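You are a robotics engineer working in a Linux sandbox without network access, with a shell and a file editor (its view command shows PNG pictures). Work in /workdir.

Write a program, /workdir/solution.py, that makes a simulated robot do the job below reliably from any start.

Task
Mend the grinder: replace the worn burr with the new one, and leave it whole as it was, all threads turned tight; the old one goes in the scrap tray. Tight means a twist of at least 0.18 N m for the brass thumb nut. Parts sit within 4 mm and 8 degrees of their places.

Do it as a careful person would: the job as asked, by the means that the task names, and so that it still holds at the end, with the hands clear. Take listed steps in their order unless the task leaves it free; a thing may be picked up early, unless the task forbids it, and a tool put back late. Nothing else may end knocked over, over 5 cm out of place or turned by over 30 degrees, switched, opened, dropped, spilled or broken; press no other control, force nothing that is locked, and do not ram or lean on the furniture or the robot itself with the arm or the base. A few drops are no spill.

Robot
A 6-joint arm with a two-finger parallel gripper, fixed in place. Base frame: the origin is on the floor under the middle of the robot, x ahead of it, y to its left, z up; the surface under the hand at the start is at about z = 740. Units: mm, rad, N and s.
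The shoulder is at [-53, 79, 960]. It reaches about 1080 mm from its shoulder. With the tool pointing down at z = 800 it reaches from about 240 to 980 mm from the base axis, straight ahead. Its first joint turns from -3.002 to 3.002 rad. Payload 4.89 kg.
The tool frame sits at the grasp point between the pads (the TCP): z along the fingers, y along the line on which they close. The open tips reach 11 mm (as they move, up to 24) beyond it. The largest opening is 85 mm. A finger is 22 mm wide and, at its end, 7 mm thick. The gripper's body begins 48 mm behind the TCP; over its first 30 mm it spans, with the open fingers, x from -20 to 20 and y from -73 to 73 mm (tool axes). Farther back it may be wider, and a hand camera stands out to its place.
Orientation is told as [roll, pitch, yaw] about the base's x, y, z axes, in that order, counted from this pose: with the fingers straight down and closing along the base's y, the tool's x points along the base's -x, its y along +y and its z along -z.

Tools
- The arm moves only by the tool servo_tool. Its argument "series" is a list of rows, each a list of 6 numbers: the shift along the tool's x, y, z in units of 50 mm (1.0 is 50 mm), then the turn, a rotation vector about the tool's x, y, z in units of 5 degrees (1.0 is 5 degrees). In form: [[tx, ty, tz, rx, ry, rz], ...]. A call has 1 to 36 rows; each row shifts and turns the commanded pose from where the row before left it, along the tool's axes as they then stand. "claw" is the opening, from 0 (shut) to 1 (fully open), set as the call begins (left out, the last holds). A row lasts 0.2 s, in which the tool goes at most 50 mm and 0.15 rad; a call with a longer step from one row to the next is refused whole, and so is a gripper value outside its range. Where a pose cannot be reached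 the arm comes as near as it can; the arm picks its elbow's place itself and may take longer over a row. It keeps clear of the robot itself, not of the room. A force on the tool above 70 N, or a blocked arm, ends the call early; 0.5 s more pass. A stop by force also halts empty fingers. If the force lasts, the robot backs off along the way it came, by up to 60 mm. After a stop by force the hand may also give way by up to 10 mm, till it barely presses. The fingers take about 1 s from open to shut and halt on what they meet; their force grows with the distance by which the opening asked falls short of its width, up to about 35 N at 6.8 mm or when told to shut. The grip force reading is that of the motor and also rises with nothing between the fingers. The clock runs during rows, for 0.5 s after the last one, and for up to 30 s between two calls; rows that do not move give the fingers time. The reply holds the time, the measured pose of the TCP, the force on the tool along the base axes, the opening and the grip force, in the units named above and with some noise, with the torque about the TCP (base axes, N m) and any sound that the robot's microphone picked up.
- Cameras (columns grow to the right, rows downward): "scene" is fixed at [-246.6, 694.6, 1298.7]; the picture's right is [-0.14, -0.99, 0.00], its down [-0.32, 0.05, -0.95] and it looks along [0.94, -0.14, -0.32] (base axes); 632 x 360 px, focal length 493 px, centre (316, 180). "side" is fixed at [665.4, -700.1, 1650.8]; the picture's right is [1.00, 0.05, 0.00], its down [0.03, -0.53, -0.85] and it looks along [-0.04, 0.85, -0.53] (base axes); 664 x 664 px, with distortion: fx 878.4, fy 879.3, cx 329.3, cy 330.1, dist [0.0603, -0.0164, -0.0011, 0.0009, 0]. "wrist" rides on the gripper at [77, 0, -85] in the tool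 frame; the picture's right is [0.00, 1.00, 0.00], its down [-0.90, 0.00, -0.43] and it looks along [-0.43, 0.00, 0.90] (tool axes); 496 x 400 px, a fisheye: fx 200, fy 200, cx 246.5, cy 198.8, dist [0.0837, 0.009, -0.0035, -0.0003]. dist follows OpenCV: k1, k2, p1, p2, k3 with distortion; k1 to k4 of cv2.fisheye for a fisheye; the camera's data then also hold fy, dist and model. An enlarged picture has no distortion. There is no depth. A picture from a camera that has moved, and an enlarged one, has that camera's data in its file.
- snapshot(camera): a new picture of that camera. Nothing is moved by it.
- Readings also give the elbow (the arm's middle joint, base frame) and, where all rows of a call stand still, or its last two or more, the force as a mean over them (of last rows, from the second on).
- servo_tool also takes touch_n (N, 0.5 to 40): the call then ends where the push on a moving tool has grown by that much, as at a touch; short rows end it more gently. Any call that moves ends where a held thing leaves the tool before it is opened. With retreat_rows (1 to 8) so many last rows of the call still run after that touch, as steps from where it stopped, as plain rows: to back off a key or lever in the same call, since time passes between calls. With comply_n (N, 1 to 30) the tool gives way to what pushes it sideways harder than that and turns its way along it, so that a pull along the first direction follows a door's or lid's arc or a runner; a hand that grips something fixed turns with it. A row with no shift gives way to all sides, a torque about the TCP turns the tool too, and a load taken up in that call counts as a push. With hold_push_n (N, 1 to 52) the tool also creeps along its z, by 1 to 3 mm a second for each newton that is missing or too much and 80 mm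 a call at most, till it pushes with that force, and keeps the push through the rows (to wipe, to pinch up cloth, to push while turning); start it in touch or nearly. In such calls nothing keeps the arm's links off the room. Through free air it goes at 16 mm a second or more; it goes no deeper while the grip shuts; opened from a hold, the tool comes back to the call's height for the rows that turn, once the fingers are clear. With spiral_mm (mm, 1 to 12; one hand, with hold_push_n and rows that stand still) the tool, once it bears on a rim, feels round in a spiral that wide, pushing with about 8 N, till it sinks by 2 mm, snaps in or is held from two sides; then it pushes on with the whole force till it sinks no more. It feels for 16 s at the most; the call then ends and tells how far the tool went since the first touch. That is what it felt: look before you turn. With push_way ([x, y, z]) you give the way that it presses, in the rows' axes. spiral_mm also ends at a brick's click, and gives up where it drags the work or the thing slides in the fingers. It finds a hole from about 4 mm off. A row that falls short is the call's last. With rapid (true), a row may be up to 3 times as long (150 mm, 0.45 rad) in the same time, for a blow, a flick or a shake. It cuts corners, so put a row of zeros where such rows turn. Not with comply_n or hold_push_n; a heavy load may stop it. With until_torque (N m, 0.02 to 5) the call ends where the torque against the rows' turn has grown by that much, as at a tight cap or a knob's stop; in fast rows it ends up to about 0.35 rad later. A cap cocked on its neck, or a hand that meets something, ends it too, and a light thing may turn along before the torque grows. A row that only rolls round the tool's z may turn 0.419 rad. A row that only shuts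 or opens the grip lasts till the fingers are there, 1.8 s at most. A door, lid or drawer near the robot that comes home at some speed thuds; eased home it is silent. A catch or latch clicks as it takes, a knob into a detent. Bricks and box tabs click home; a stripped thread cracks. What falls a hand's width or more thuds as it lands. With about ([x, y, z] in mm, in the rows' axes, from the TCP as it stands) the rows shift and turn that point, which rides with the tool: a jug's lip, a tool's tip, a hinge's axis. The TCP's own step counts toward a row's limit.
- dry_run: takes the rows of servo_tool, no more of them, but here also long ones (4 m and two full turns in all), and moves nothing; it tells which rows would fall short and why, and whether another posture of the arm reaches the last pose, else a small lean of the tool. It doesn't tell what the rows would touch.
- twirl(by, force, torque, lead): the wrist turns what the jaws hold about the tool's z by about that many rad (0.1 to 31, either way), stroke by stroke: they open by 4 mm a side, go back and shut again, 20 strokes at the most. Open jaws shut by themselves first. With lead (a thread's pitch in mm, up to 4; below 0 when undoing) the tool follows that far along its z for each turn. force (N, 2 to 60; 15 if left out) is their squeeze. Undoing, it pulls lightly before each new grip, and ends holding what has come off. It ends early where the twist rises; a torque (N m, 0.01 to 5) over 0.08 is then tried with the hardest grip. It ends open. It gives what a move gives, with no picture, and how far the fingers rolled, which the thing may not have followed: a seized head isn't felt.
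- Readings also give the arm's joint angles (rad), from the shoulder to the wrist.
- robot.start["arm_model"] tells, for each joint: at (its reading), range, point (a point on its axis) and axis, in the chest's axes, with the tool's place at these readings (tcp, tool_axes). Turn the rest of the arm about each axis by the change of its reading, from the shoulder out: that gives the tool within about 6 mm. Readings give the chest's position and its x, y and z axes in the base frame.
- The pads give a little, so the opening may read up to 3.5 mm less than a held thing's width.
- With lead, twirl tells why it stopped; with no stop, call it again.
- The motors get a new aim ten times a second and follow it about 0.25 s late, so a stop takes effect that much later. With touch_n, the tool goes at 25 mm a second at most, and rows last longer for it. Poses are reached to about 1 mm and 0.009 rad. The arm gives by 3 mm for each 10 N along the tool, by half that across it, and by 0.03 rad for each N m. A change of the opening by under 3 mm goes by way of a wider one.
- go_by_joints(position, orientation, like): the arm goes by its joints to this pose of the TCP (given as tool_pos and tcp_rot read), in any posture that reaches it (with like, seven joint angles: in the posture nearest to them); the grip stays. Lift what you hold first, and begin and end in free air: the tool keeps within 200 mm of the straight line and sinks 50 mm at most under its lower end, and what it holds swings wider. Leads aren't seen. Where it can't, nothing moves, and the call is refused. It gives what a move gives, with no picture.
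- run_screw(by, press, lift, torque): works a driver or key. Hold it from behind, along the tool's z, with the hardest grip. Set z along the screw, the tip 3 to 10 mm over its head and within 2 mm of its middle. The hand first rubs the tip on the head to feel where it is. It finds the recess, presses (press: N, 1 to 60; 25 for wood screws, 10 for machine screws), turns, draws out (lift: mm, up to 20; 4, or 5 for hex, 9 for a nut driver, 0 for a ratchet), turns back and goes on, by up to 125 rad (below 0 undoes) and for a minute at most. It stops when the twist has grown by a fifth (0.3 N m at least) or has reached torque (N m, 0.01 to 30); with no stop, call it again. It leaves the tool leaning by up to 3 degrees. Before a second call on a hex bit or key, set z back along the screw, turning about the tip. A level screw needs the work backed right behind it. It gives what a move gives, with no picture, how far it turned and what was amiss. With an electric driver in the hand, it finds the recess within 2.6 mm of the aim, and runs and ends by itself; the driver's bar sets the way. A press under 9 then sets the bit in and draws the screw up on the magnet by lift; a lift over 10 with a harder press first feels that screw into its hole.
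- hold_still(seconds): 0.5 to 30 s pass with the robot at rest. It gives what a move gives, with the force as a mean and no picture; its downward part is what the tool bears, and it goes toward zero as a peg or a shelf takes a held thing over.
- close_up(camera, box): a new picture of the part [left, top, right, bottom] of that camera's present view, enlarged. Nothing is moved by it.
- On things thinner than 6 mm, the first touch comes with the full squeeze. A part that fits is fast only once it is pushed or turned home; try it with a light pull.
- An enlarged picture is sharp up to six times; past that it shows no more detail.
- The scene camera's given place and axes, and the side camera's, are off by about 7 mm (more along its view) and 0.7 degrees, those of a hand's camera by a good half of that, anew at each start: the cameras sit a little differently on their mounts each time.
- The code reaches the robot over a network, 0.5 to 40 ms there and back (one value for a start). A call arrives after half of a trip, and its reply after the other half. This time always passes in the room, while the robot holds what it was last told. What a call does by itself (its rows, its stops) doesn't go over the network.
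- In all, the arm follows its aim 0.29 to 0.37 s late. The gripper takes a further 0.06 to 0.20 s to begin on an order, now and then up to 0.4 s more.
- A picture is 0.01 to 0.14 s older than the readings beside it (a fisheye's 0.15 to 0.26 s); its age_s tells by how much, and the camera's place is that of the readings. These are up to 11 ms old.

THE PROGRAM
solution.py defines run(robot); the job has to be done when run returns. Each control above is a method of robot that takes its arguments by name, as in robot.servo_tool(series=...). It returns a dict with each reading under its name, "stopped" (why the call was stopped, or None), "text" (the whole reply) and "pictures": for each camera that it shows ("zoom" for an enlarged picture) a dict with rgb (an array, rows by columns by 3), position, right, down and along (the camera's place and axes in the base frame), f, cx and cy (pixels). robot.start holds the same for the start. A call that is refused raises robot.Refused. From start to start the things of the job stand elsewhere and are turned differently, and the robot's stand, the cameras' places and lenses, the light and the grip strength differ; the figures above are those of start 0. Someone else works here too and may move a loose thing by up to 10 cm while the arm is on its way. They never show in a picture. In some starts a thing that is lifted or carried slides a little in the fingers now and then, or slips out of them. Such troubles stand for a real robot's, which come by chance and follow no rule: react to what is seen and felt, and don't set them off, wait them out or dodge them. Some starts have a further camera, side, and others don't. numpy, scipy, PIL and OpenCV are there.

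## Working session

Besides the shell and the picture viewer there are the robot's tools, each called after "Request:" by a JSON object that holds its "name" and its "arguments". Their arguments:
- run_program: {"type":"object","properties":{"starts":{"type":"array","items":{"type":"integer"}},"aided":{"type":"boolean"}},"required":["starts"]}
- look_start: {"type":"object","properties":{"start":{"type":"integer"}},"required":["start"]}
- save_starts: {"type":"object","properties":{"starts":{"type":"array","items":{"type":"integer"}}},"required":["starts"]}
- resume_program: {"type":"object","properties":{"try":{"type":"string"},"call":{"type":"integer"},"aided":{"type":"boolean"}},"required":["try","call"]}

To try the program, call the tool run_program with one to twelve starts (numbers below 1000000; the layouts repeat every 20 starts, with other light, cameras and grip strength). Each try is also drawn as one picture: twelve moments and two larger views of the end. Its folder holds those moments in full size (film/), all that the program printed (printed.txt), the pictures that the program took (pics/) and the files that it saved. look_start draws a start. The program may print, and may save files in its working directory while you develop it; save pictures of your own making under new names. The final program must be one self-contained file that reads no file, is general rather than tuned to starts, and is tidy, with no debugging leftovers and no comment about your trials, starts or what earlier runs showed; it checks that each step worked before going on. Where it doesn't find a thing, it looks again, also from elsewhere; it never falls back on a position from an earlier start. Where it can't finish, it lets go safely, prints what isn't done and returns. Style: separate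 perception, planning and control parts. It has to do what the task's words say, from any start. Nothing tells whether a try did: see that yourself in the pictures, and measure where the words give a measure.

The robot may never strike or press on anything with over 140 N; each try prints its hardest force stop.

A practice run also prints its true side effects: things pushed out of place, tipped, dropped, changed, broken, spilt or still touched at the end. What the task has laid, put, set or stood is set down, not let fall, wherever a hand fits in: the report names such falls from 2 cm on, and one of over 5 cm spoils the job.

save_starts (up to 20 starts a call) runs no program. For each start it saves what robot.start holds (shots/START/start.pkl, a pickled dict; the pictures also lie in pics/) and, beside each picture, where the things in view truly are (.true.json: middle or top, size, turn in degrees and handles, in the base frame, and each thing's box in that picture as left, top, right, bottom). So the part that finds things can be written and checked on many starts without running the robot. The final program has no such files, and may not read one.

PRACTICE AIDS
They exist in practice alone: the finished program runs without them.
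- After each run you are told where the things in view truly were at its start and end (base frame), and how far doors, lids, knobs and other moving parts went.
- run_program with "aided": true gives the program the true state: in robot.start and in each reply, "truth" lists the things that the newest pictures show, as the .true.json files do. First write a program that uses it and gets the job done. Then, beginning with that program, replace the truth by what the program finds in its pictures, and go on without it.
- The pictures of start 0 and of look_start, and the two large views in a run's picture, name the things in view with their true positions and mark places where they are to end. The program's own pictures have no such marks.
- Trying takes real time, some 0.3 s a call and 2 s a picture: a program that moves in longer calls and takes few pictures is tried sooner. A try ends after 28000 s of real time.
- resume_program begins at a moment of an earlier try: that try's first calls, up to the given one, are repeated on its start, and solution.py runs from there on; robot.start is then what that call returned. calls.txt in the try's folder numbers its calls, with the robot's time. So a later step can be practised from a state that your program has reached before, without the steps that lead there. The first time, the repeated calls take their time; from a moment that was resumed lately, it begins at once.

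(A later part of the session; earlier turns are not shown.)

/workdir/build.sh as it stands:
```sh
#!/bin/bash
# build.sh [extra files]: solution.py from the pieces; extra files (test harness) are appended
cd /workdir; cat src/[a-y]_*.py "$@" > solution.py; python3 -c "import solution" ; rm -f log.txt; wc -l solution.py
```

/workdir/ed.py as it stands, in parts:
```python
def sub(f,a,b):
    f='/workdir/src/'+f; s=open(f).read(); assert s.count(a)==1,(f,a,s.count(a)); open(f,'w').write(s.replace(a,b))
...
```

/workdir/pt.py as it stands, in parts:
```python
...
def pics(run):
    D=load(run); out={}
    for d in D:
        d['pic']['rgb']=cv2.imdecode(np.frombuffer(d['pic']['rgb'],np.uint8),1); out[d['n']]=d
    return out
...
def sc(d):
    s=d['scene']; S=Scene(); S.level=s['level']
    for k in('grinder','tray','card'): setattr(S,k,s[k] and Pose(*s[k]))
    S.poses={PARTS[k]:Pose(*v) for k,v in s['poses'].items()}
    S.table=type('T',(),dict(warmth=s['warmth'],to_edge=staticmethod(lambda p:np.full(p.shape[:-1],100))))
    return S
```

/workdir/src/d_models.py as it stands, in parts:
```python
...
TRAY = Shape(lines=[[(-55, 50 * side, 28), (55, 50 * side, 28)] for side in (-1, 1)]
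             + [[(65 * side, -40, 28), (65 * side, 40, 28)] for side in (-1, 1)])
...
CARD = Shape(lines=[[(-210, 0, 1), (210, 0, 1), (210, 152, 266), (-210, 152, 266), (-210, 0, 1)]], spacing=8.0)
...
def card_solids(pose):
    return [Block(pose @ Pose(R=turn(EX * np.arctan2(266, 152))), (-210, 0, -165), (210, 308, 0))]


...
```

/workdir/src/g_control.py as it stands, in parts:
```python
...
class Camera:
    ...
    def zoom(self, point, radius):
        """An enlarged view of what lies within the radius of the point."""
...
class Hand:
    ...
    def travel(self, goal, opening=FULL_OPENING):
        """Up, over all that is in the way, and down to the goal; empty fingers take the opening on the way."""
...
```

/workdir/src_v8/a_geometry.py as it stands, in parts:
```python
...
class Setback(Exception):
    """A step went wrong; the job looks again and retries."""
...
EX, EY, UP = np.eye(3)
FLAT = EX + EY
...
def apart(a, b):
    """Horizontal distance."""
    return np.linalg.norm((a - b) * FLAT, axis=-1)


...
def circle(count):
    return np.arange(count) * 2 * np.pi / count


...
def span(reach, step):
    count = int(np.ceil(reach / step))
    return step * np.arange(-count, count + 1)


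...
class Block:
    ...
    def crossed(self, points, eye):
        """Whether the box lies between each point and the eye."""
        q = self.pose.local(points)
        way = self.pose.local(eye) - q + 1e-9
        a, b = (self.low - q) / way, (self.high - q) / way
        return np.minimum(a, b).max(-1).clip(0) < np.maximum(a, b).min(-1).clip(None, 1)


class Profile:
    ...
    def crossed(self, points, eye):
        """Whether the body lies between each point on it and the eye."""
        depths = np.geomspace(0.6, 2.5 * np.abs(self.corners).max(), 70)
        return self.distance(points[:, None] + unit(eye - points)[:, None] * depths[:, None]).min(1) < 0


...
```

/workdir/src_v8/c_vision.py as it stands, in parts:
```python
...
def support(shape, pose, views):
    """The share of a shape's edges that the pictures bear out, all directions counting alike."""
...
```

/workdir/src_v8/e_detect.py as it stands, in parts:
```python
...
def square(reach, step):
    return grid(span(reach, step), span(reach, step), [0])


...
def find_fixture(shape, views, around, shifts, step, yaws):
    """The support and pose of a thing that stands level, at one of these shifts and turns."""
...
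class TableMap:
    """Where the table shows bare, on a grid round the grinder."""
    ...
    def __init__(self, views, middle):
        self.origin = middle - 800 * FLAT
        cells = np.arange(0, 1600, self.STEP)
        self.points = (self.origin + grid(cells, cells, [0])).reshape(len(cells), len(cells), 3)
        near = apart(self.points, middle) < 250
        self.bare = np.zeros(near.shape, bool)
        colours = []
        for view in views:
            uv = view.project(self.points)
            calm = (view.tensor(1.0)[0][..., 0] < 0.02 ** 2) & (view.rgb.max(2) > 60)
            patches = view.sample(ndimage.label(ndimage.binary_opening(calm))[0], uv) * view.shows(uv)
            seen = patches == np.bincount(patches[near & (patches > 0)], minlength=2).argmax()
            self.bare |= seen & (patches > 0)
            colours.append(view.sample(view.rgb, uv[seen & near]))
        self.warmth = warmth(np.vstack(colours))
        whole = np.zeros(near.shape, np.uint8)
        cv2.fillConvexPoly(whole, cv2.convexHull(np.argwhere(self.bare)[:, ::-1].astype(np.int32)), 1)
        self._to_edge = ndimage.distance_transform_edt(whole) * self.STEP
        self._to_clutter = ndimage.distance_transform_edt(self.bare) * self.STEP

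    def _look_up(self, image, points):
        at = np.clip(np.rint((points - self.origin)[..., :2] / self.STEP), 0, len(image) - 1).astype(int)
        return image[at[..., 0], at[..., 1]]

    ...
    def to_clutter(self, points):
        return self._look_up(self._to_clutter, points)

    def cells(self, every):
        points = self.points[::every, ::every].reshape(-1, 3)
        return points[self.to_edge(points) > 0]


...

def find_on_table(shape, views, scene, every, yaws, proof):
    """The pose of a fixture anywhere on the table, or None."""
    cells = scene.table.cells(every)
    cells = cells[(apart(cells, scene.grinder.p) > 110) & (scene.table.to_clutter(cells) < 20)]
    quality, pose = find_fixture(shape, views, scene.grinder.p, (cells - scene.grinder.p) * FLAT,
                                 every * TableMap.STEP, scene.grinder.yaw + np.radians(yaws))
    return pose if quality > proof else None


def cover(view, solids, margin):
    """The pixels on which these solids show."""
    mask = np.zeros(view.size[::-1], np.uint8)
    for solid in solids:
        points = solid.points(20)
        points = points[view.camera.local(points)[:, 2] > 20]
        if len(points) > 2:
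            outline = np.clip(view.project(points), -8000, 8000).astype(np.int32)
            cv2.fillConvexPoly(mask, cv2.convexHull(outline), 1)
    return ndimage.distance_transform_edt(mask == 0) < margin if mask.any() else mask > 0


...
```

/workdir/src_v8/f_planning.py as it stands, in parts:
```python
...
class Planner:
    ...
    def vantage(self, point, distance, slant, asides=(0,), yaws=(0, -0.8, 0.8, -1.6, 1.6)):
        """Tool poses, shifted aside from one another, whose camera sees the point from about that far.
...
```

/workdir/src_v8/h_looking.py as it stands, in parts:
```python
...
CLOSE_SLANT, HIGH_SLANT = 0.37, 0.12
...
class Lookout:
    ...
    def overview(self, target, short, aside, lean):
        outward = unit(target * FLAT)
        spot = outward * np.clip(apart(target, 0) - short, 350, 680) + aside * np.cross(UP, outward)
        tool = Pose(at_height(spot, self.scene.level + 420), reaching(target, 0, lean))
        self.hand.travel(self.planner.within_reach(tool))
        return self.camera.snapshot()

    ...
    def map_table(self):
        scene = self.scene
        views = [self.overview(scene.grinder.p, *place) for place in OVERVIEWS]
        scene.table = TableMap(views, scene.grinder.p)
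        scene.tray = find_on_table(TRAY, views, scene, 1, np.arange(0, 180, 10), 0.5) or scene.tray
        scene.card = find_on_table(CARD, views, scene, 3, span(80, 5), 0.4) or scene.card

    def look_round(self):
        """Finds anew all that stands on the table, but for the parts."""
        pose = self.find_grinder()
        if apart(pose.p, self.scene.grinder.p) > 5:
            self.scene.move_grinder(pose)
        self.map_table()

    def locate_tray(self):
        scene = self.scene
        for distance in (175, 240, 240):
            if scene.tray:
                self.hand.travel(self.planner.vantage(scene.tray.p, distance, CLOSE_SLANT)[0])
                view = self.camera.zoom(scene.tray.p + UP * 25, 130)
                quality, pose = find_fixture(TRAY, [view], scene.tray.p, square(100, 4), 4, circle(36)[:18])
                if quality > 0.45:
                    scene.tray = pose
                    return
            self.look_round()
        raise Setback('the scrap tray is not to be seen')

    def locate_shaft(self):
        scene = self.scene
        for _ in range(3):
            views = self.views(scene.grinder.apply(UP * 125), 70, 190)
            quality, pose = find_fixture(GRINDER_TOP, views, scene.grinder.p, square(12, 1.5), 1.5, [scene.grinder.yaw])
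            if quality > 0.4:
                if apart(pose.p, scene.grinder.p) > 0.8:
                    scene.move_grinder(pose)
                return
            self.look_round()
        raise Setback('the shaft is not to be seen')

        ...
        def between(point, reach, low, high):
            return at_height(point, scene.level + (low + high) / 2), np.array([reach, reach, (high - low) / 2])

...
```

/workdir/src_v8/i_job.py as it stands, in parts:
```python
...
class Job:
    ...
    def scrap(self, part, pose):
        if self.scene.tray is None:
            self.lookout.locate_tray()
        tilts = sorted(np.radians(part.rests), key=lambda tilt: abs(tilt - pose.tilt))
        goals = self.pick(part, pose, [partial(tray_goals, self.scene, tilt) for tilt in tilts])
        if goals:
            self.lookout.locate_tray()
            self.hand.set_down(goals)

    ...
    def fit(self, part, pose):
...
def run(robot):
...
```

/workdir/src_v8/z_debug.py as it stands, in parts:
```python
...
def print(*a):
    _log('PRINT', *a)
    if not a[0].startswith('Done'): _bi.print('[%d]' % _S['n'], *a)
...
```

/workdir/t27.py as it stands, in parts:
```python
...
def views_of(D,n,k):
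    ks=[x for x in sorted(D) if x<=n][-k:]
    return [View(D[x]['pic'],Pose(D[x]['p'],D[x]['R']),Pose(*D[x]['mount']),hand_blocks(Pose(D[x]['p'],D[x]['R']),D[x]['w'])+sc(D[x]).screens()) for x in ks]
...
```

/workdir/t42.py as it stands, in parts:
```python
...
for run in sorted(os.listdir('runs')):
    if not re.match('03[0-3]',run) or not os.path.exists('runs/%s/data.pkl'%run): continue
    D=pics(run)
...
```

View /tmp/m.png

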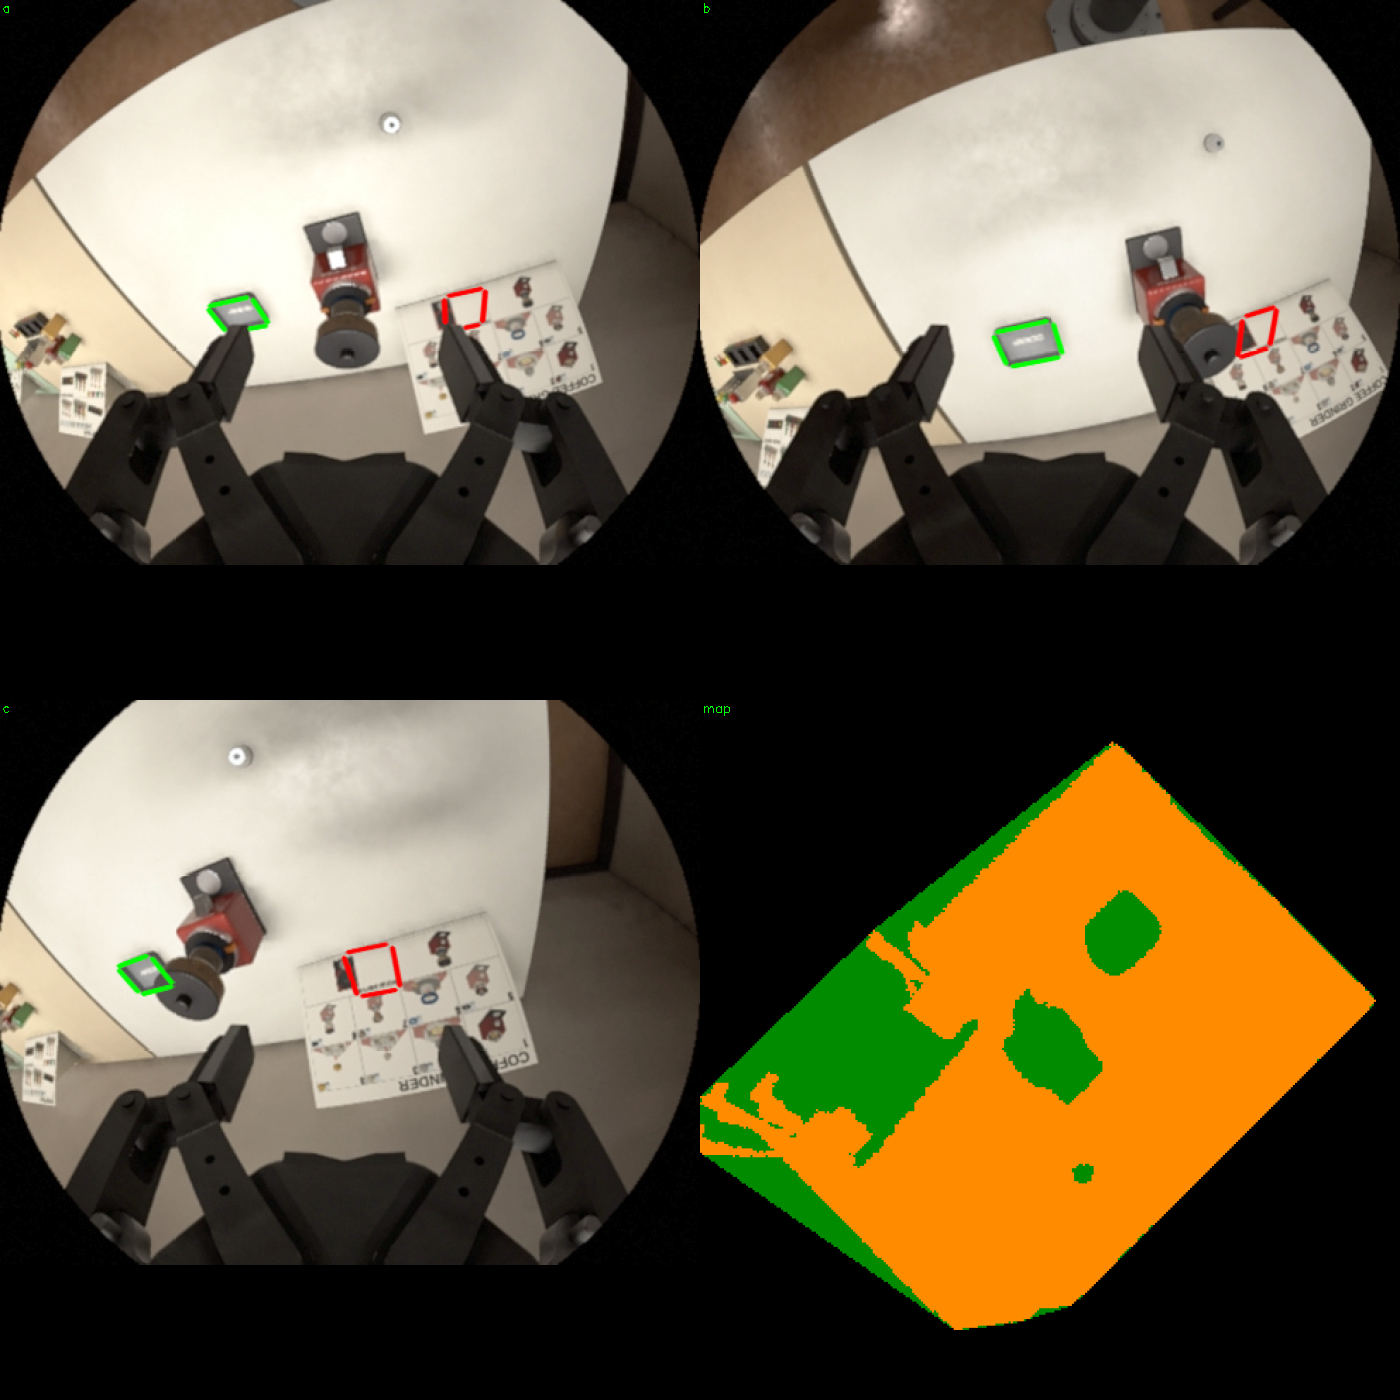

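```bash
cd /workdir; sed -n '/^class Block/,/^class Turned/p' src/a_geometry.py; sed -n '/^class View/,/def tensor/p' src/c_vision.py
```

```text
class Blocked(Setback):
    """There is no room for the fingers to take a part."""


class Stuck(Exception):
    """The job cannot go on."""


# =============================================================================
# Geometry (mm, rad, N)
# =============================================================================

EX, EY, UP = np.eye(3)
FLAT = EX + EY


def unit(v):
    return v / np.maximum(np.linalg.norm(v, axis=-1, keepdims=True), 1e-9)


def turn(vector):
    return cv2.Rodrigues(np.array(vector, float))[0]


def turn_between(a, b):
    """The rotation vector, in base axes, that takes the orientation a to b."""
    return Rotation.from_matrix(b @ a.T).as_rotvec()


def swing(a, b):
    """The shortest rotation that takes the direction a to b."""
    return turn(unit(np.cross(a, b)) * angle(a, b))


def angle(a, b):
    return float(np.arccos(np.clip(unit(a) @ unit(b), -1, 1)))


def wrap(a, period=2 * np.pi):
    return (a + period / 2) % period - period / 2


def heading(yaw):
    return np.stack([np.cos(yaw), np.sin(yaw), np.zeros_like(yaw)], -1)


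def apart(a, b):
    """Horizontal distance."""
    return np.linalg.norm((a - b) * FLAT, axis=-1)


def at_height(p, z):
    return p * FLAT + z * UP


def bearing(v):
    return float(np.arctan2(v[1], v[0]))


def circle(count):
    return np.arange(count) * 2 * np.pi / count


def sphere(count):
    """Directions spread evenly all round."""
    z = 1 - (2 * np.arange(count) + 1) / count
    return heading(2.4 * np.arange(count)) * np.sqrt(1 - z * z)[:, None] + np.outer(z, UP)


def grid(*axes):
    return np.stack(np.meshgrid(*axes, indexing='ij'), -1).reshape(-1, len(axes)).astype(float)


def span(reach, step):
    count = int(np.ceil(reach / step))
    return step * np.arange(-count, count + 1)


class Pose:
    """A rigid placement: origin p and axes R."""

    def __init__(self, p=(0, 0, 0), R=np.eye(3)):
        self.p, self.R = np.array(p, float), np.array(R, float)

    @staticmethod
    def level(p, yaw=0.0):
        return Pose(p, turn(UP * yaw))

    def __matmul__(self, other):
        return Pose(self.apply(other.p), self.R @ other.R)

    def apply(self, points):
        return np.asarray(points, float) @ self.R.T + self.p

    def local(self, points):
        return (points - self.p) @ self.R

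    def inverse(self):
        return Pose(-self.R.T @ self.p, self.R.T)

    def shifted(self, by):
        return Pose(self.p + by, self.R)

    def turned(self, rotation, about):
        return Pose(about + rotation @ (self.p - about), rotation @ self.R)

    def spun(self, by):
        return Pose(self.p, self.R @ turn(UP * by))

    def toward(self, other, share):
        return Pose(self.p + share * (other.p - self.p), turn(share * turn_between(self.R, other.R)) @ self.R)

    @property
    def axis(self):
        return self.R[:, 2]

    @property
    def tilt(self):
        return angle(self.axis, UP)

    @property
    def yaw(self):
        return bearing(self.R[:, 0])


class Block:
    """A box between two corners in the frame of a pose."""

    def __init__(self, pose, low, high):
        self.pose = pose
        self.low, self.high = np.minimum(low, high).astype(float), np.maximum(low, high).astype(float)

    def distance(self, points):
        q = self.pose.local(points)
        out = np.maximum(self.low - q, q - self.high)
        return np.linalg.norm(np.maximum(out, 0), axis=-1) + np.minimum(out.max(-1), 0)

    def points(self, spacing=1e9):
        return self.pose.apply(grid(*[np.linspace(a, b, 2 + int((b - a) / spacing))
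                                      for a, b in zip(self.low, self.high)]))

    def crossed(self, points, eye):
        """Whether the box lies between each point and the eye."""
        q = self.pose.local(points)
        way = self.pose.local(eye) - q + 1e-9
        a, b = (self.low - q) / way, (self.high - q) / way
        return np.minimum(a, b).max(-1).clip(0) < np.maximum(a, b).min(-1).clip(None, 1)


class Profile:
    """A body turned round the z axis; its corners [(r, z), ...] run counter-clockwise."""

    CELL = 0.25

    def __init__(self, corners):
        self.corners = np.array(corners, float)
        self.low, self.high = np.array([0, self.corners[:, 1].min() - 30]), self.corners.max(0) + 30
        solid = np.zeros(self._cells(self.high) + 1, np.uint8)
        cv2.fillPoly(solid, [self._cells(self.corners)[:, ::-1].astype(np.int32)], 1)
        inside = ndimage.distance_transform_edt(solid)
        self._distance = self.CELL * (ndimage.distance_transform_edt(1 - solid) - np.maximum(inside - 1, 0))

    def _cells(self, rz):
        return np.rint((rz - self.low) / self.CELL).astype(int)

    def distance(self, points):
        rz = np.stack([np.hypot(points[..., 0], points[..., 1]), points[..., 2]], -1)
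        near = np.clip(rz, self.low, self.high)
        cells = self._cells(near)
        return self._distance[cells[..., 0], cells[..., 1]] + np.linalg.norm(rz - near, axis=-1)

    def points(self, spacing=1e9):
        rz = np.vstack([np.linspace(a, b, 1 + int(np.linalg.norm(b - a) / spacing), endpoint=False)
                        for a, b in zip(self.corners, np.roll(self.corners, -1, axis=0))])
        return np.vstack([r * heading(circle(max(16, int(2 * np.pi * r / spacing)))) + z * UP for r, z in rz])

    def crossed(self, points, eye):
        """Whether the body lies between each point on it and the eye."""
        depths = np.geomspace(0.6, 2.5 * np.abs(self.corners).max(), 70)
        return self.distance(points[:, None] + unit(eye - points)[:, None] * depths[:, None]).min(1) < 0


class Turned:
class View:
    """A picture with its camera; that of the wrist is placed by the tool's pose and its mount."""

    def __init__(self, picture, tool=None, mount=None, screens=()):
        self.rgb = np.asarray(picture['rgb'])
        self.size = np.array(self.rgb.shape[1::-1])
        axes = np.array([picture['right'], picture['down'], picture['along']], float).T
        self.camera = tool @ mount if mount else Pose(picture['position'], axes)
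        self.tool, self.screens = tool, screens
        self.focal = np.array([picture['f'], picture.get('fy', picture['f'])], float)
        self.middle = np.array([picture['cx'], picture['cy']], float)
        self.fisheye = picture.get('model') == 'fisheye'
        self.lens = picture.get('dist')
        self._tensors = {}

    def project(self, points):
        q = self.camera.local(points)
        if self.fisheye:
            off = np.maximum(np.hypot(q[..., 0], q[..., 1]), 1e-9)
            a = np.arctan2(off, q[..., 2])
            xy = q[..., :2] * (a * np.polyval([*self.lens[::-1], 1], a * a) / off)[..., None]
        else:
            xy = q[..., :2] / np.maximum(q[..., 2:], 1e-3)
            if self.lens is not None:
                r2 = np.minimum((xy ** 2).sum(-1, keepdims=True), 1)
                xy = xy * (1 + self.lens[0] * r2 + self.lens[1] * r2 ** 2)
        return xy * self.focal + self.middle

    def scale(self, point):
        """Pixels to a millimetre at that point."""
        return self.focal[0] / np.linalg.norm(point - self.camera.p)

    def doubt(self, point):
        """By how many millimetres the calibration may misplace that point."""
        return 0.35 * max(1.0, np.linalg.norm(point - self.camera.p) / 220) ** 2

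    def shows(self, uv, margin=3):
        return ((uv >= margin) & (uv <= self.size - 1 - margin)).all(-1)

    def masked(self, points):
        """Which points lie behind one of the screens, such as the hand."""
        hidden = np.zeros(len(points), bool)
        for block in self.screens:
            hidden |= block.crossed(points, self.camera.p)
        return hidden

    def sample(self, image, uv):
        at = np.clip(np.rint(uv), 0, self.size - 1).astype(int)
        return image[at[..., 1], at[..., 0]]

    def colours(self, points):
        return self.sample(self.rgb, self.project(points))

    def normals(self, points, tangents):
        uv = self.project(points)
        return uv, unit(self.project(points + 0.2 * tangents) - uv)[..., ::-1] * [1, -1]

    def tensor(self, blur):
```

```bash
cd /workdir; python3 - <<'E'
from ed import *
between('e_detect.py',"def find_on_table(","def cover(",'''def find_on_table(shape, views, scene, every, yaws, proof, screens=()):
    """The pose of a fixture anywhere on the table but behind these screens; or None."""
    cells = scene.table.cells(every)
    cells = cells[(apart(cells, scene.grinder.p) > 110) & (scene.table.to_clutter(cells) < 20)]
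    for block, view in product(screens, views):
        cells = cells[~block.crossed(cells + UP * 15, view.camera.p)]
    patches = scene.table.patch(cells)
    fits = [find_fixture(shape, views, scene.grinder.p, (cells[patches == patch] - scene.grinder.p) * FLAT,
                         every * TableMap.STEP, scene.grinder.yaw + np.radians(yaws))
            for patch in np.argsort(-np.bincount(patches))[:5] if patch in patches]
    quality, pose = max(fits, key=lambda fit: fit[0], default=(0.0, None))
    return pose if quality > proof else None


''')
sub('e_detect.py',"""        self._to_clutter = ndimage.distance_transform_edt(self.bare) * self.STEP
""","""        self._to_clutter = ndimage.distance_transform_edt(self.bare) * self.STEP
        self._patch = ndimage.label(self._to_clutter < 20)[0]
""")
sub('e_detect.py',"""    def cells(self, every):""","""    def patch(self, points):
        \"\"\"The number of the patch of clutter that each point lies in or beside.\"\"\"
        return self._look_up(self._patch, points)

    def cells(self, every):""")
sub('h_looking.py',"""        scene.tray = find_on_table(TRAY, views, scene, 1, np.arange(0, 180, 10), 0.5) or scene.tray
        scene.card = find_on_table(CARD, views, scene, 3, span(80, 5), 0.4) or scene.card
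""","""        scene.card = find_on_table(CARD, views, scene, 3, span(80, 5), 0.4) or scene.card
        screens = card_solids(scene.card) if scene.card else []
        scene.tray = find_on_table(TRAY, views, scene, 1, np.arange(0, 180, 10), 0.5, screens) or scene.tray
""")
between('h_looking.py',"    def locate_tray(self):","    def locate_shaft",'''    def confirm_tray(self, distance):
        """The pose of the tray, if it stands about where it is believed to; or None."""
        guess = self.scene.tray.p
        try:
            tool = self.planner.vantage(guess, distance, CLOSE_SLANT)[0]
        except Setback:
            return None
        self.hand.travel(tool)
        view = self.camera.zoom(guess + UP * 25, 130)
        quality, pose = find_fixture(TRAY, [view], guess, square(100, 4), 4, circle(36)[:18])
        return pose if quality > 0.45 else None

    def locate_tray(self):
        for distance in (175, 240, 240):
            pose = self.scene.tray and self.confirm_tray(distance)
            if pose:
                self.scene.tray = pose
                return
            self.look_round()
        raise Setback('the scrap tray is not to be seen')

''')
sub('i_job.py',"        if self.scene.tray is None:\n","        if self.scene.tray is None or self.shaken:\n")
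E
cat > t46.py <<'E'
from t27 import *
import multiprocessing as mp
def one(run):
    try: D=pics(run)
    except Exception: return None
    snaps=[k for k in sorted(D) if D[k]['tag']=='snapshot' and D[k]['scene']['grinder']][:3]
    if len(snaps)<3: return None
    S=sc(D[snaps[-1]]); V=[views_of(D,k,1)[0] for k in snaps]; S.table=TableMap(V,S.grinder.p)
    t0=time.process_time()
    card=find_on_table(CARD,V,S,3,span(80,5),0.4)
    tray=find_on_table(TRAY,V,S,1,np.arange(0,180,10),0.5,card_solids(card) if card else [])
    t=[t for k in snaps for t in D[k]['truth'] if t['name']=='scrap tray']
    c=t and np.array(t[0].get('centre',t[0].get('top')))
    return run[2:].replace('_start',':'), card is not None and support(CARD,card,V), tray is not None and support(TRAY,tray,V), apart(tray.p,c) if tray and t else -1, time.process_time()-t0
runs=[r for r in sorted(os.listdir('runs')) if re.match('03[0-8]',r) and os.path.exists('runs/%s/data.pkl'%r)]
with mp.Pool(2) as p: R=[r for r in p.map(one,runs,1) if r]
A=np.array([r[1:] for r in R],float); print(len(R)); print(np.percentile(A,[0,5,50,95,100],axis=0))
for r in sorted(R,key=lambda r:r[2])[:4]+sorted(R,key=lambda r:r[1])[:3]+[r for r in R if r[0]=='8:256']: print(r[0],np.round(np.array(r[1:],float),2))
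E
time timeout 560 python3 t46.py
```

```text
73
[[ 0.72  0.64  3.72  6.12]
 [ 0.76  0.7   3.95  6.86]
 [ 0.84  0.83  5.33  8.93]
 [ 0.88  0.93 10.11 12.23]
 [ 0.89  0.94 16.66 14.38]]
2:194 [ 0.85  0.64 12.14  7.82]
2:160 [ 0.83  0.68 16.66  8.98]
1:160 [ 0.86  0.68 13.93  8.03]
2:193 [ 0.83  0.69 10.21  9.2 ]
3:202 [0.72 0.83 5.63 8.22]
1:162 [0.74 0.9  6.3  7.94]
8:242 [0.75 0.94 4.42 6.12]
8:256 [ 0.83  0.77  6.14 10.51]
real	5m50.799s
user	11m8.046s
sys	0m15.342s
```

```bash
cd /workdir; ./build.sh; cp -r src src_v9; cp solution.py final_v9.py; awk 'length>120 {print FILENAME": "FNR}' solution.py; python3 - <<'E'
import ast,re
s=open('solution.py').read(); t=ast.parse(s)
names=set()
for n in ast.walk(t):
    if isinstance(n,(ast.FunctionDef,ast.ClassDef)): names.add(n.name)
    if isinstance(n,(ast.Import,ast.ImportFrom)): names|={a.asname or a.name for a in n.names}
    if isinstance(n,ast.Name) and isinstance(n.ctx,ast.Store): names.add(n.id)
    if isinstance(n,ast.Attribute) and isinstance(n.ctx,ast.Store): names.add(n.attr)
    if isinstance(n,ast.arg): names.add(n.arg)
print([n for n in names if len(re.findall(r'\b'+n+r'\b',s))<2])
E
grep -n -i -E "truth|open\(|pickle|start [0-9]|trial|debug" solution.py | head
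```

```text
2031 solution.py
['ON_LEVEL', '__matmul__']
464:    return lambda trial: np.concatenate(
465:        [((view.project(trial.apply(points)) - goal) * normals).sum(1)
851:        trial = mount @ Pose(3 * x[:3], turn(0.006 * x[3:6]))
853:            view.camera = view.tool @ trial
854:        return trial, lid.shifted(x[6:] * [20, 20, 1])
862:        x = solve(lambda trial: misfit(trial, softness), x)
865:        x = solve(lambda trial: misfit(trial, 1), x)
```

Request:
{"name": "run_program", "arguments": {"starts": [1020,1021,1022,1023,1024,1025,1026,1027,1028,1030,1034,1036]}}

```text
start 1020: the program ran to its end; ended at 1189 s after 459 calls; force stops 0; side effects: none; picture: runs/039_start1020/film.png
truly, at the start (base frame, mm): new burr middle [573.0, 485.0, 752.0], turned -158.0 degrees; ring carrier middle [689.0, 456.0, 874.0], turned -45.0 degrees; hopper gasket middle [689.0, 456.0, 874.0], turned -45.0 degrees; grinder hopper middle [689.0, 456.0, 922.0], turned -45.0 degrees; grinder lid middle [689.0, 456.0, 972.0], turned -45.0 degrees; scrap tray top [944.0, 286.0, 744.0], turned -45.0 degrees
truly, at the end (base frame, mm): new burr middle [690.0, 457.0, 867.0], turned -142.0 degrees; ring carrier middle [689.0, 456.0, 874.0], turned -46.0 degrees; hopper gasket middle [689.0, 456.0, 874.0], turned -46.0 degrees; grinder hopper middle [689.0, 456.0, 922.0], turned -45.0 degrees; grinder lid middle [690.0, 456.0, 972.0], turned -45.0 degrees; worn burr middle [919.0, 284.0, 756.0], turned -19.0 degrees; scrap tray top [944.0, 286.0, 744.0], turned -45.0 degrees
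Done: look the table over.
Done: take off the lid.
Done: take off the hopper.
Done: take off the ring carrier.
Done: take off the thumb nut.
Done: take off the auger.
Done: put the worn burr in the scrap tray.
Done: fit the new burr.
Done: fit the auger.
Done: fit the thumb nut.
Done: fit the ring carrier.
Done: fit the gasket.
Done: fit the hopper.
Done: fit the lid.

start 1021: the program ran to its end; ended at 981 s after 341 calls; force stops 0; side effects: none; picture: runs/039_start1021/film.png
truly, at the start (base frame, mm): new burr middle [403.0, 489.0, 752.0], turned -35.0 degrees; ring carrier middle [583.0, 421.0, 874.0], turned -45.0 degrees; hopper gasket middle [583.0, 421.0, 874.0], turned -45.0 degrees; grinder hopper middle [583.0, 421.0, 922.0], turned -45.0 degrees; grinder lid middle [583.0, 421.0, 972.0], turned -45.0 degrees; scrap tray top [838.0, 251.0, 744.0], turned -45.0 degrees
truly, at the end (base frame, mm): new burr middle [584.0, 421.0, 867.0], turned -50.0 degrees; ring carrier middle [583.0, 421.0, 874.0], turned -45.0 degrees; hopper gasket middle [583.0, 421.0, 874.0], turned -46.0 degrees; grinder hopper middle [584.0, 420.0, 922.0], turned -46.0 degrees; grinder lid middle [583.0, 421.0, 972.0], turned -46.0 degrees; worn burr middle [837.0, 251.0, 756.0], turned -73.0 degrees; scrap tray top [838.0, 251.0, 744.0], turned -45.0 degrees
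Done: look the table over.
Done: take off the lid.
Done: take off the hopper.
Done: take off the ring carrier.
Done: take off the thumb nut.
Done: take off the auger.
Done: put the worn burr in the scrap tray.
Done: fit the new burr.
Done: fit the auger.
Done: fit the thumb nut.
Done: fit the ring carrier.
Done: fit the gasket.
Done: fit the hopper.
Done: fit the lid.

start 1022: the program ran to its end; ended at 1042 s after 378 calls; force stops 0; side effects: none; picture: runs/039_start1022/film.png
truly, at the start (base frame, mm): new burr middle [770.0, 105.0, 752.0], turned 81.0 degrees; ring carrier middle [660.0, -15.0, 874.0], turned -90.0 degrees; hopper gasket middle [660.0, -15.0, 874.0], turned -90.0 degrees; grinder hopper middle [660.0, -15.0, 922.0], turned -90.0 degrees; grinder lid middle [660.0, -15.0, 972.0], turned -90.0 degrees; scrap tray top [720.0, -315.0, 744.0], turned -90.0 degrees
truly, at the end (base frame, mm): ring carrier middle [661.0, -15.0, 874.0], turned -90.0 degrees; hopper gasket middle [661.0, -15.0, 874.0], turned -90.0 degrees; grinder hopper middle [661.0, -15.0, 922.0], turned -92.0 degrees; grinder lid middle [661.0, -15.0, 972.0], turned -92.0 degrees; worn burr middle [719.0, -315.0, 756.0], turned -97.0 degrees; scrap tray top [720.0, -315.0, 744.0], turned -90.0 degrees; coffee grinder middle [630.0, -15.0, 821.0], turned -90.0 degrees
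Done: look the table over.
Done: take off the lid.
Done: take off the hopper.
Done: take off the ring carrier.
Done: take off the thumb nut.
Done: take off the auger.
Done: put the worn burr in the scrap tray.
Done: fit the new burr.
Done: fit the auger.
Done: fit the thumb nut.
Done: fit the ring carrier.
Done: fit the gasket.
Done: fit the hopper.
Done: fit the lid.

start 1023: the program ran to its end; ended at 1279 s after 473 calls; force stops 0; side effects: none; picture: runs/039_start1023/film.png
truly, at the start (base frame, mm): new burr middle [594.0, 451.0, 752.0], turned 86.0 degrees; ring carrier middle [654.0, 350.0, 874.0], turned -45.0 degrees; hopper gasket middle [654.0, 350.0, 874.0], turned -45.0 degrees; grinder hopper middle [654.0, 350.0, 922.0], turned -45.0 degrees; grinder lid middle [654.0, 350.0, 972.0], turned -45.0 degrees; scrap tray top [909.0, 180.0, 744.0], turned -45.0 degrees
truly, at the end (base frame, mm): new burr middle [654.0, 350.0, 867.0], turned 130.0 degrees; ring carrier middle [655.0, 350.0, 874.0], turned -46.0 degrees; hopper gasket middle [655.0, 350.0, 874.0], turned -46.0 degrees; grinder hopper middle [655.0, 350.0, 922.0], turned -48.0 degrees; grinder lid middle [654.0, 350.0, 972.0], turned -46.0 degrees; worn burr middle [909.0, 180.0, 756.0], turned -66.0 degrees; scrap tray top [909.0, 180.0, 744.0], turned -45.0 degrees
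Done: look the table over.
Done: take off the lid.
Done: take off the hopper.
Done: take off the ring carrier.
Done: take off the thumb nut.
Done: take off the auger.
Done: put the worn burr in the scrap tray.
Done: fit the new burr.
Done: fit the auger.
Trying again: the part slipped out of the fingers.
Done: fit the thumb nut.
Done: fit the ring carrier.
Done: fit the gasket.
Done: fit the hopper.
Done: fit the lid.

start 1024: the program ran to its end; ended at 1100 s after 411 calls; force stops 0; side effects: none; picture: runs/039_start1024/film.png
truly, at the start (base frame, mm): new burr middle [472.0, 385.0, 752.0], turned -171.0 degrees; ring carrier middle [654.0, 421.0, 874.0], turned -45.0 degrees; hopper gasket middle [654.0, 421.0, 874.0], turned -45.0 degrees; grinder hopper middle [654.0, 421.0, 922.0], turned -45.0 degrees; grinder lid middle [654.0, 421.0, 972.0], turned -45.0 degrees; scrap tray top [909.0, 251.0, 744.0], turned -45.0 degrees
truly, at the end (base frame, mm): new burr middle [654.0, 421.0, 867.0], turned -171.0 degrees; ring carrier middle [655.0, 421.0, 874.0], turned -45.0 degrees; hopper gasket middle [655.0, 421.0, 874.0], turned -46.0 degrees; grinder hopper middle [654.0, 420.0, 922.0], turned -44.0 degrees; grinder lid middle [655.0, 420.0, 972.0], turned -45.0 degrees; worn burr middle [909.0, 251.0, 756.0], turned -72.0 degrees; scrap tray top [909.0, 251.0, 744.0], turned -45.0 degrees
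Done: look the table over.
Done: take off the lid.
Done: take off the hopper.
Done: take off the ring carrier.
Done: take off the thumb nut.
Done: take off the auger.
Done: put the worn burr in the scrap tray.
Done: fit the new burr.
Done: fit the auger.
Done: fit the thumb nut.
Done: fit the ring carrier.
Done: fit the gasket.
Done: fit the hopper.
Done: fit the lid.

start 1025: the program ran to its end; ended at 1001 s after 359 calls; force stops 0; side effects: none; picture: runs/039_start1025/film.png
truly, at the start (base frame, mm): new burr middle [-13.0, 498.0, 752.0], turned 72.0 degrees; ring carrier middle [165.0, 660.0, 874.0], turned 0.0 degrees; hopper gasket middle [165.0, 660.0, 874.0], turned 0.0 degrees; grinder hopper middle [165.0, 660.0, 922.0], turned 0.0 degrees; grinder lid middle [165.0, 660.0, 972.0], turned 0.0 degrees; scrap tray top [465.0, 720.0, 744.0], turned 0.0 degrees
truly, at the end (base frame, mm): new burr middle [165.0, 659.0, 867.0], turned 56.0 degrees; ring carrier middle [165.0, 660.0, 874.0], turned -1.0 degrees; hopper gasket middle [165.0, 660.0, 874.0], turned -1.0 degrees; grinder hopper middle [165.0, 659.0, 922.0], turned 0.0 degrees; grinder lid middle [164.0, 659.0, 972.0], turned 0.0 degrees; worn burr middle [465.0, 719.0, 756.0], turned -31.0 degrees; scrap tray top [465.0, 720.0, 744.0], turned 0.0 degrees; coffee grinder middle [165.0, 630.0, 821.0], turned 0.0 degrees
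Done: look the table over.
Done: take off the lid.
Done: take off the hopper.
Done: take off the ring carrier.
Done: take off the thumb nut.
Done: take off the auger.
Done: put the worn burr in the scrap tray.
Done: fit the new burr.
Done: fit the auger.
Done: fit the thumb nut.
Done: fit the ring carrier.
Done: fit the gasket.
Done: fit the hopper.
Done: fit the lid.

start 1026: the program ran to its end; ended at 1045 s after 379 calls; force stops 0; side effects: none; picture: runs/039_start1026/film.png
truly, at the start (base frame, mm): new burr middle [522.0, 527.0, 752.0], turned -90.0 degrees; ring carrier middle [619.0, 456.0, 874.0], turned -45.0 degrees; hopper gasket middle [619.0, 456.0, 874.0], turned -45.0 degrees; grinder hopper middle [619.0, 456.0, 922.0], turned -45.0 degrees; grinder lid middle [619.0, 456.0, 972.0], turned -45.0 degrees; scrap tray top [873.0, 287.0, 744.0], turned -45.0 degrees
truly, at the end (base frame, mm): new burr middle [619.0, 456.0, 867.0], turned -42.0 degrees; ring carrier middle [619.0, 457.0, 874.0], turned -46.0 degrees; hopper gasket middle [619.0, 457.0, 874.0], turned -46.0 degrees; grinder hopper middle [619.0, 456.0, 922.0], turned -38.0 degrees; grinder lid middle [618.0, 457.0, 972.0], turned -45.0 degrees; worn burr middle [871.0, 285.0, 756.0], turned -76.0 degrees; scrap tray top [873.0, 287.0, 744.0], turned -45.0 degrees
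Done: look the table over.
Done: take off the lid.
Done: take off the hopper.
Done: take off the ring carrier.
Done: take off the thumb nut.
Done: take off the auger.
Done: put the worn burr in the scrap tray.
Done: fit the new burr.
Done: fit the auger.
Done: fit the thumb nut.
Done: fit the ring carrier.
Done: fit the gasket.
Done: fit the hopper.
Done: fit the lid.

start 1027: the program ran to its end; ended at 1034 s after 380 calls; force stops 0; side effects: none; picture: runs/039_start1027/film.png
truly, at the start (base frame, mm): new burr middle [274.0, 518.0, 752.0], turned 108.0 degrees; ring carrier middle [619.0, 527.0, 874.0], turned -45.0 degrees; hopper gasket middle [619.0, 527.0, 874.0], turned -45.0 degrees; grinder hopper middle [619.0, 527.0, 922.0], turned -45.0 degrees; grinder lid middle [619.0, 527.0, 972.0], turned -45.0 degrees; scrap tray top [873.0, 357.0, 744.0], turned -45.0 degrees
truly, at the end (base frame, mm): new burr middle [619.0, 527.0, 867.0], turned 78.0 degrees; ring carrier middle [619.0, 527.0, 874.0], turned -45.0 degrees; hopper gasket middle [619.0, 527.0, 874.0], turned -45.0 degrees; grinder hopper middle [619.0, 527.0, 922.0], turned -46.0 degrees; grinder lid middle [619.0, 527.0, 972.0], turned -45.0 degrees; worn burr middle [872.0, 356.0, 756.0], turned -75.0 degrees; scrap tray top [873.0, 357.0, 744.0], turned -45.0 degrees
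Done: look the table over.
Done: take off the lid.
Done: take off the hopper.
Done: take off the ring carrier.
Done: take off the thumb nut.
Done: take off the auger.
Done: put the worn burr in the scrap tray.
Done: fit the new burr.
Done: fit the auger.
Done: fit the thumb nut.
Done: fit the ring carrier.
Done: fit the gasket.
Done: fit the hopper.
Done: fit the lid.

start 1028: the program ran to its end; ended at 1134 s after 419 calls; force stops 0; side effects: none; picture: runs/039_start1028/film.png
truly, at the start (base frame, mm): new burr middle [516.0, 215.0, 752.0], turned 1.0 degrees; ring carrier middle [654.0, 350.0, 874.0], turned -45.0 degrees; hopper gasket middle [654.0, 350.0, 874.0], turned -45.0 degrees; grinder hopper middle [654.0, 350.0, 922.0], turned -45.0 degrees; grinder lid middle [654.0, 350.0, 972.0], turned -45.0 degrees; scrap tray top [909.0, 180.0, 744.0], turned -45.0 degrees
truly, at the end (base frame, mm): new burr middle [654.0, 351.0, 867.0], turned 2.0 degrees; ring carrier middle [654.0, 351.0, 874.0], turned -44.0 degrees; hopper gasket middle [655.0, 350.0, 874.0], turned -45.0 degrees; grinder hopper middle [654.0, 350.0, 922.0], turned -44.0 degrees; grinder lid middle [654.0, 350.0, 972.0], turned -45.0 degrees; worn burr middle [908.0, 179.0, 756.0], turned -61.0 degrees; scrap tray top [909.0, 180.0, 744.0], turned -45.0 degrees
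Done: look the table over.
Done: take off the lid.
Done: take off the hopper.
Done: take off the ring carrier.
Done: take off the thumb nut.
Done: take off the auger.
Done: put the worn burr in the scrap tray.
Done: fit the new burr.
Done: fit the auger.
Trying again: the fingers missed the thumb nut.
Done: fit the thumb nut.
Done: fit the ring carrier.
Done: fit the gasket.
Done: fit the hopper.
Done: fit the lid.

start 1030: the program ran to its end; ended at 1238 s after 445 calls; force stops 0; side effects: none; picture: runs/039_start1030/film.png
truly, at the start (base frame, mm): new burr middle [292.0, 376.0, 752.0], turned 147.0 degrees; ring carrier middle [548.0, 456.0, 874.0], turned -45.0 degrees; hopper gasket middle [548.0, 456.0, 874.0], turned -45.0 degrees; grinder hopper middle [548.0, 456.0, 922.0], turned -45.0 degrees; grinder lid middle [548.0, 456.0, 972.0], turned -45.0 degrees; scrap tray top [803.0, 286.0, 744.0], turned -45.0 degrees
truly, at the end (base frame, mm): new burr middle [548.0, 456.0, 867.0], turned 132.0 degrees; ring carrier middle [548.0, 456.0, 874.0], turned -46.0 degrees; hopper gasket middle [548.0, 457.0, 874.0], turned -46.0 degrees; grinder hopper middle [548.0, 456.0, 922.0], turned -45.0 degrees; grinder lid middle [548.0, 457.0, 972.0], turned -45.0 degrees; worn burr middle [802.0, 287.0, 756.0], turned -49.0 degrees; scrap tray top [803.0, 286.0, 744.0], turned -45.0 degrees; coffee grinder middle [527.0, 435.0, 821.0], turned -45.0 degrees
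Done: look the table over.
Done: take off the lid.
Done: take off the hopper.
Done: take off the ring carrier.
Done: take off the thumb nut.
Done: take off the auger.
Done: put the worn burr in the scrap tray.
Done: fit the new burr.
Done: fit the auger.
Done: fit the thumb nut.
Done: fit the ring carrier.
Done: fit the gasket.
Done: fit the hopper.
Done: fit the lid.

start 1034: the program ran to its end; ended at 967 s after 336 calls; force stops 0; side effects: none; picture: runs/039_start1034/film.png
truly, at the start (base frame, mm): new burr middle [556.0, -47.0, 752.0], turned -91.0 degrees; ring carrier middle [660.0, -165.0, 874.0], turned -90.0 degrees; hopper gasket middle [660.0, -165.0, 874.0], turned -90.0 degrees; grinder hopper middle [660.0, -165.0, 922.0], turned -90.0 degrees; grinder lid middle [660.0, -165.0, 972.0], turned -90.0 degrees; scrap tray top [720.0, -465.0, 744.0], turned -90.0 degrees
truly, at the end (base frame, mm): new burr middle [660.0, -165.0, 867.0], turned -102.0 degrees; ring carrier middle [659.0, -165.0, 874.0], turned -90.0 degrees; hopper gasket middle [659.0, -165.0, 874.0], turned -90.0 degrees; grinder hopper middle [659.0, -165.0, 922.0], turned -88.0 degrees; grinder lid middle [660.0, -164.0, 972.0], turned -90.0 degrees; worn burr middle [720.0, -465.0, 756.0], turned -96.0 degrees; scrap tray top [720.0, -465.0, 744.0], turned -90.0 degrees; coffee grinder middle [631.0, -165.0, 821.0], turned -90.0 degrees
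Done: look the table over.
Done: take off the lid.
Done: take off the hopper.
Done: take off the ring carrier.
Done: take off the thumb nut.
Done: take off the auger.
Done: put the worn burr in the scrap tray.
Done: fit the new burr.
Done: fit the auger.
Done: fit the thumb nut.
Done: fit the ring carrier.
Done: fit the gasket.
Done: fit the hopper.
Done: fit the lid.

start 1036: the program ran to its end; ended at 1286 s after 451 calls; force stops 0; side effects: none; picture: runs/039_start1036/film.png
truly, at the start (base frame, mm): new burr middle [406.0, 308.0, 752.0], turned 119.0 degrees; ring carrier middle [689.0, 386.0, 874.0], turned -45.0 degrees; hopper gasket middle [689.0, 386.0, 874.0], turned -45.0 degrees; grinder hopper middle [689.0, 386.0, 922.0], turned -45.0 degrees; grinder lid middle [689.0, 386.0, 972.0], turned -45.0 degrees; scrap tray top [944.0, 216.0, 744.0], turned -45.0 degrees
truly, at the end (base frame, mm): new burr middle [690.0, 385.0, 867.0], turned 104.0 degrees; ring carrier middle [690.0, 385.0, 874.0], turned -45.0 degrees; hopper gasket middle [690.0, 385.0, 874.0], turned -45.0 degrees; grinder hopper middle [689.0, 385.0, 922.0], turned 8.0 degrees; grinder lid middle [690.0, 386.0, 972.0], turned -45.0 degrees; worn burr middle [944.0, 216.0, 756.0], turned -61.0 degrees; scrap tray top [944.0, 216.0, 744.0], turned -45.0 degrees
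Done: look the table over.
Done: take off the lid.
Trying again: the part slipped out of the fingers.
Done: take off the hopper.
Done: take off the ring carrier.
Done: take off the thumb nut.
Done: take off the auger.
Done: put the worn burr in the scrap tray.
Done: fit the new burr.
Done: fit the auger.
Done: fit the thumb nut.
Done: fit the ring carrier.
Done: fit the gasket.
Done: fit the hopper.
Done: fit the lid.
```

```bash
cd /workdir; grep -n twirl runs/039_start1022/calls.txt; ls runs/039_start1022/pics | grep -c png; ls runs/039_start1022/pics | grep png | tr '\n' ' ' | cut -c1-1500
```

```text
111:111 295.6 s twirl
127:127 389.7 s twirl
309:309 828.1 s twirl
310:310 911.9 s twirl
101
000_scene.png 000_side.png 000_wrist.png 001_scene.png 003_wrist.png 006_zoom.png 008_zoom.png 011_zoom.png 013_zoom.png 016_zoom.png 018_zoom.png 020_zoom.png 023_zoom.png 025_zoom.png 027_zoom.png 030_wrist.png 032_wrist.png 035_wrist.png 038_zoom.png 041_zoom.png 043_zoom.png 046_zoom.png 048_zoom.png 051_zoom.png 053_zoom.png 063_zoom.png 070_zoom.png 072_zoom.png 075_zoom.png 077_zoom.png 086_zoom.png 095_zoom.png 097_zoom.png 099_zoom.png 101_zoom.png 110_zoom.png 117_zoom.png 119_zoom.png 122_zoom.png 124_zoom.png 140_zoom.png 142_zoom.png 158_zoom.png 160_zoom.png 174_zoom.png 176_zoom.png 191_zoom.png 193_zoom.png 207_zoom.png 209_zoom.png 217_zoom.png 223_zoom.png 225_zoom.png 227_zoom.png 229_zoom.png 237_zoom.png 244_zoom.png 246_zoom.png 249_zoom.png 251_zoom.png 259_zoom.png 261_zoom.png 268_zoom.png 270_zoom.png 272_zoom.png 274_zoom.png 276_zoom.png 278_zoom.png 280_zoom.png 288_zoom.png 294_zoom.png 296_zoom.png 298_zoom.png 300_zoom.png 308_zoom.png 314_zoom.png 316_zoom.png 318_zoom.png 321_zoom.png 328_zoom.png 339_zoom.png 341_zoom.png 355_zoom.png 357_zoom.png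 359_zoom.png 361_zoom.png 368_zoom.png 374_zoom.png 377_zoom.png 379_zoom.png 381_zoom.png 383_zoom.png 385_zoom.png 392_zoom.png 398_zoom.png 400_zoom.png 402_zoom.png 404_zoom.png 412_zoom.png 418_zoom.png 420_zoom.png 
```

View /workdir/runs/039_start1022/film.png

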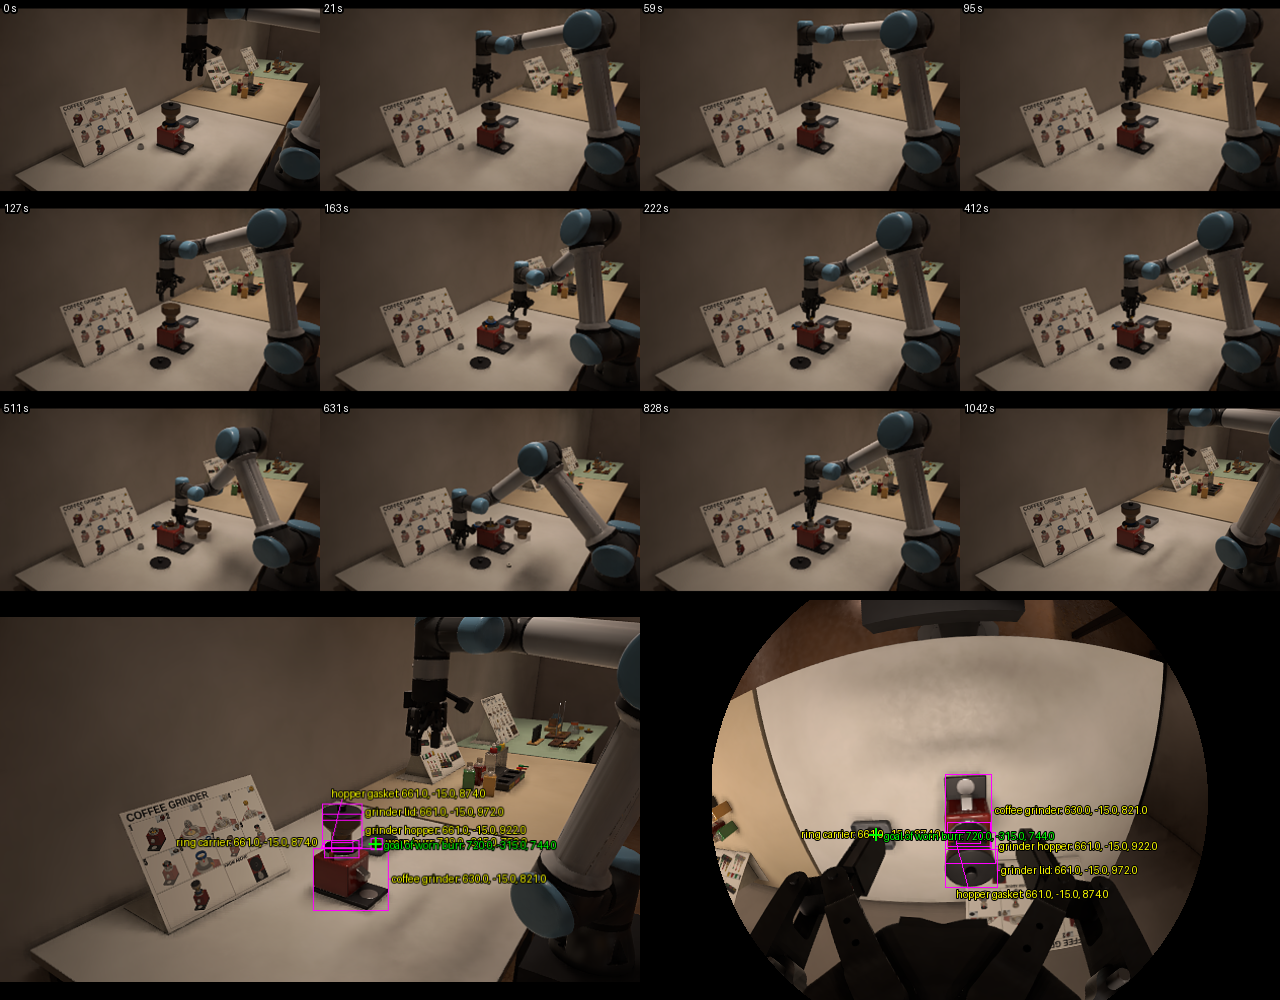

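```bash
cd /workdir; python3 - <<'E'
from PIL import Image
ns=[249,268,294,314,355,374]
W=Image.new('RGB',(1500,250))
for i,n in enumerate(ns): W.paste(Image.open('runs/039_start1022/pics/%03d_zoom.png'%n).resize((250,250)),(250*i,0))
W.save('/tmp/m.png')
E
```

```text
(no output)
```

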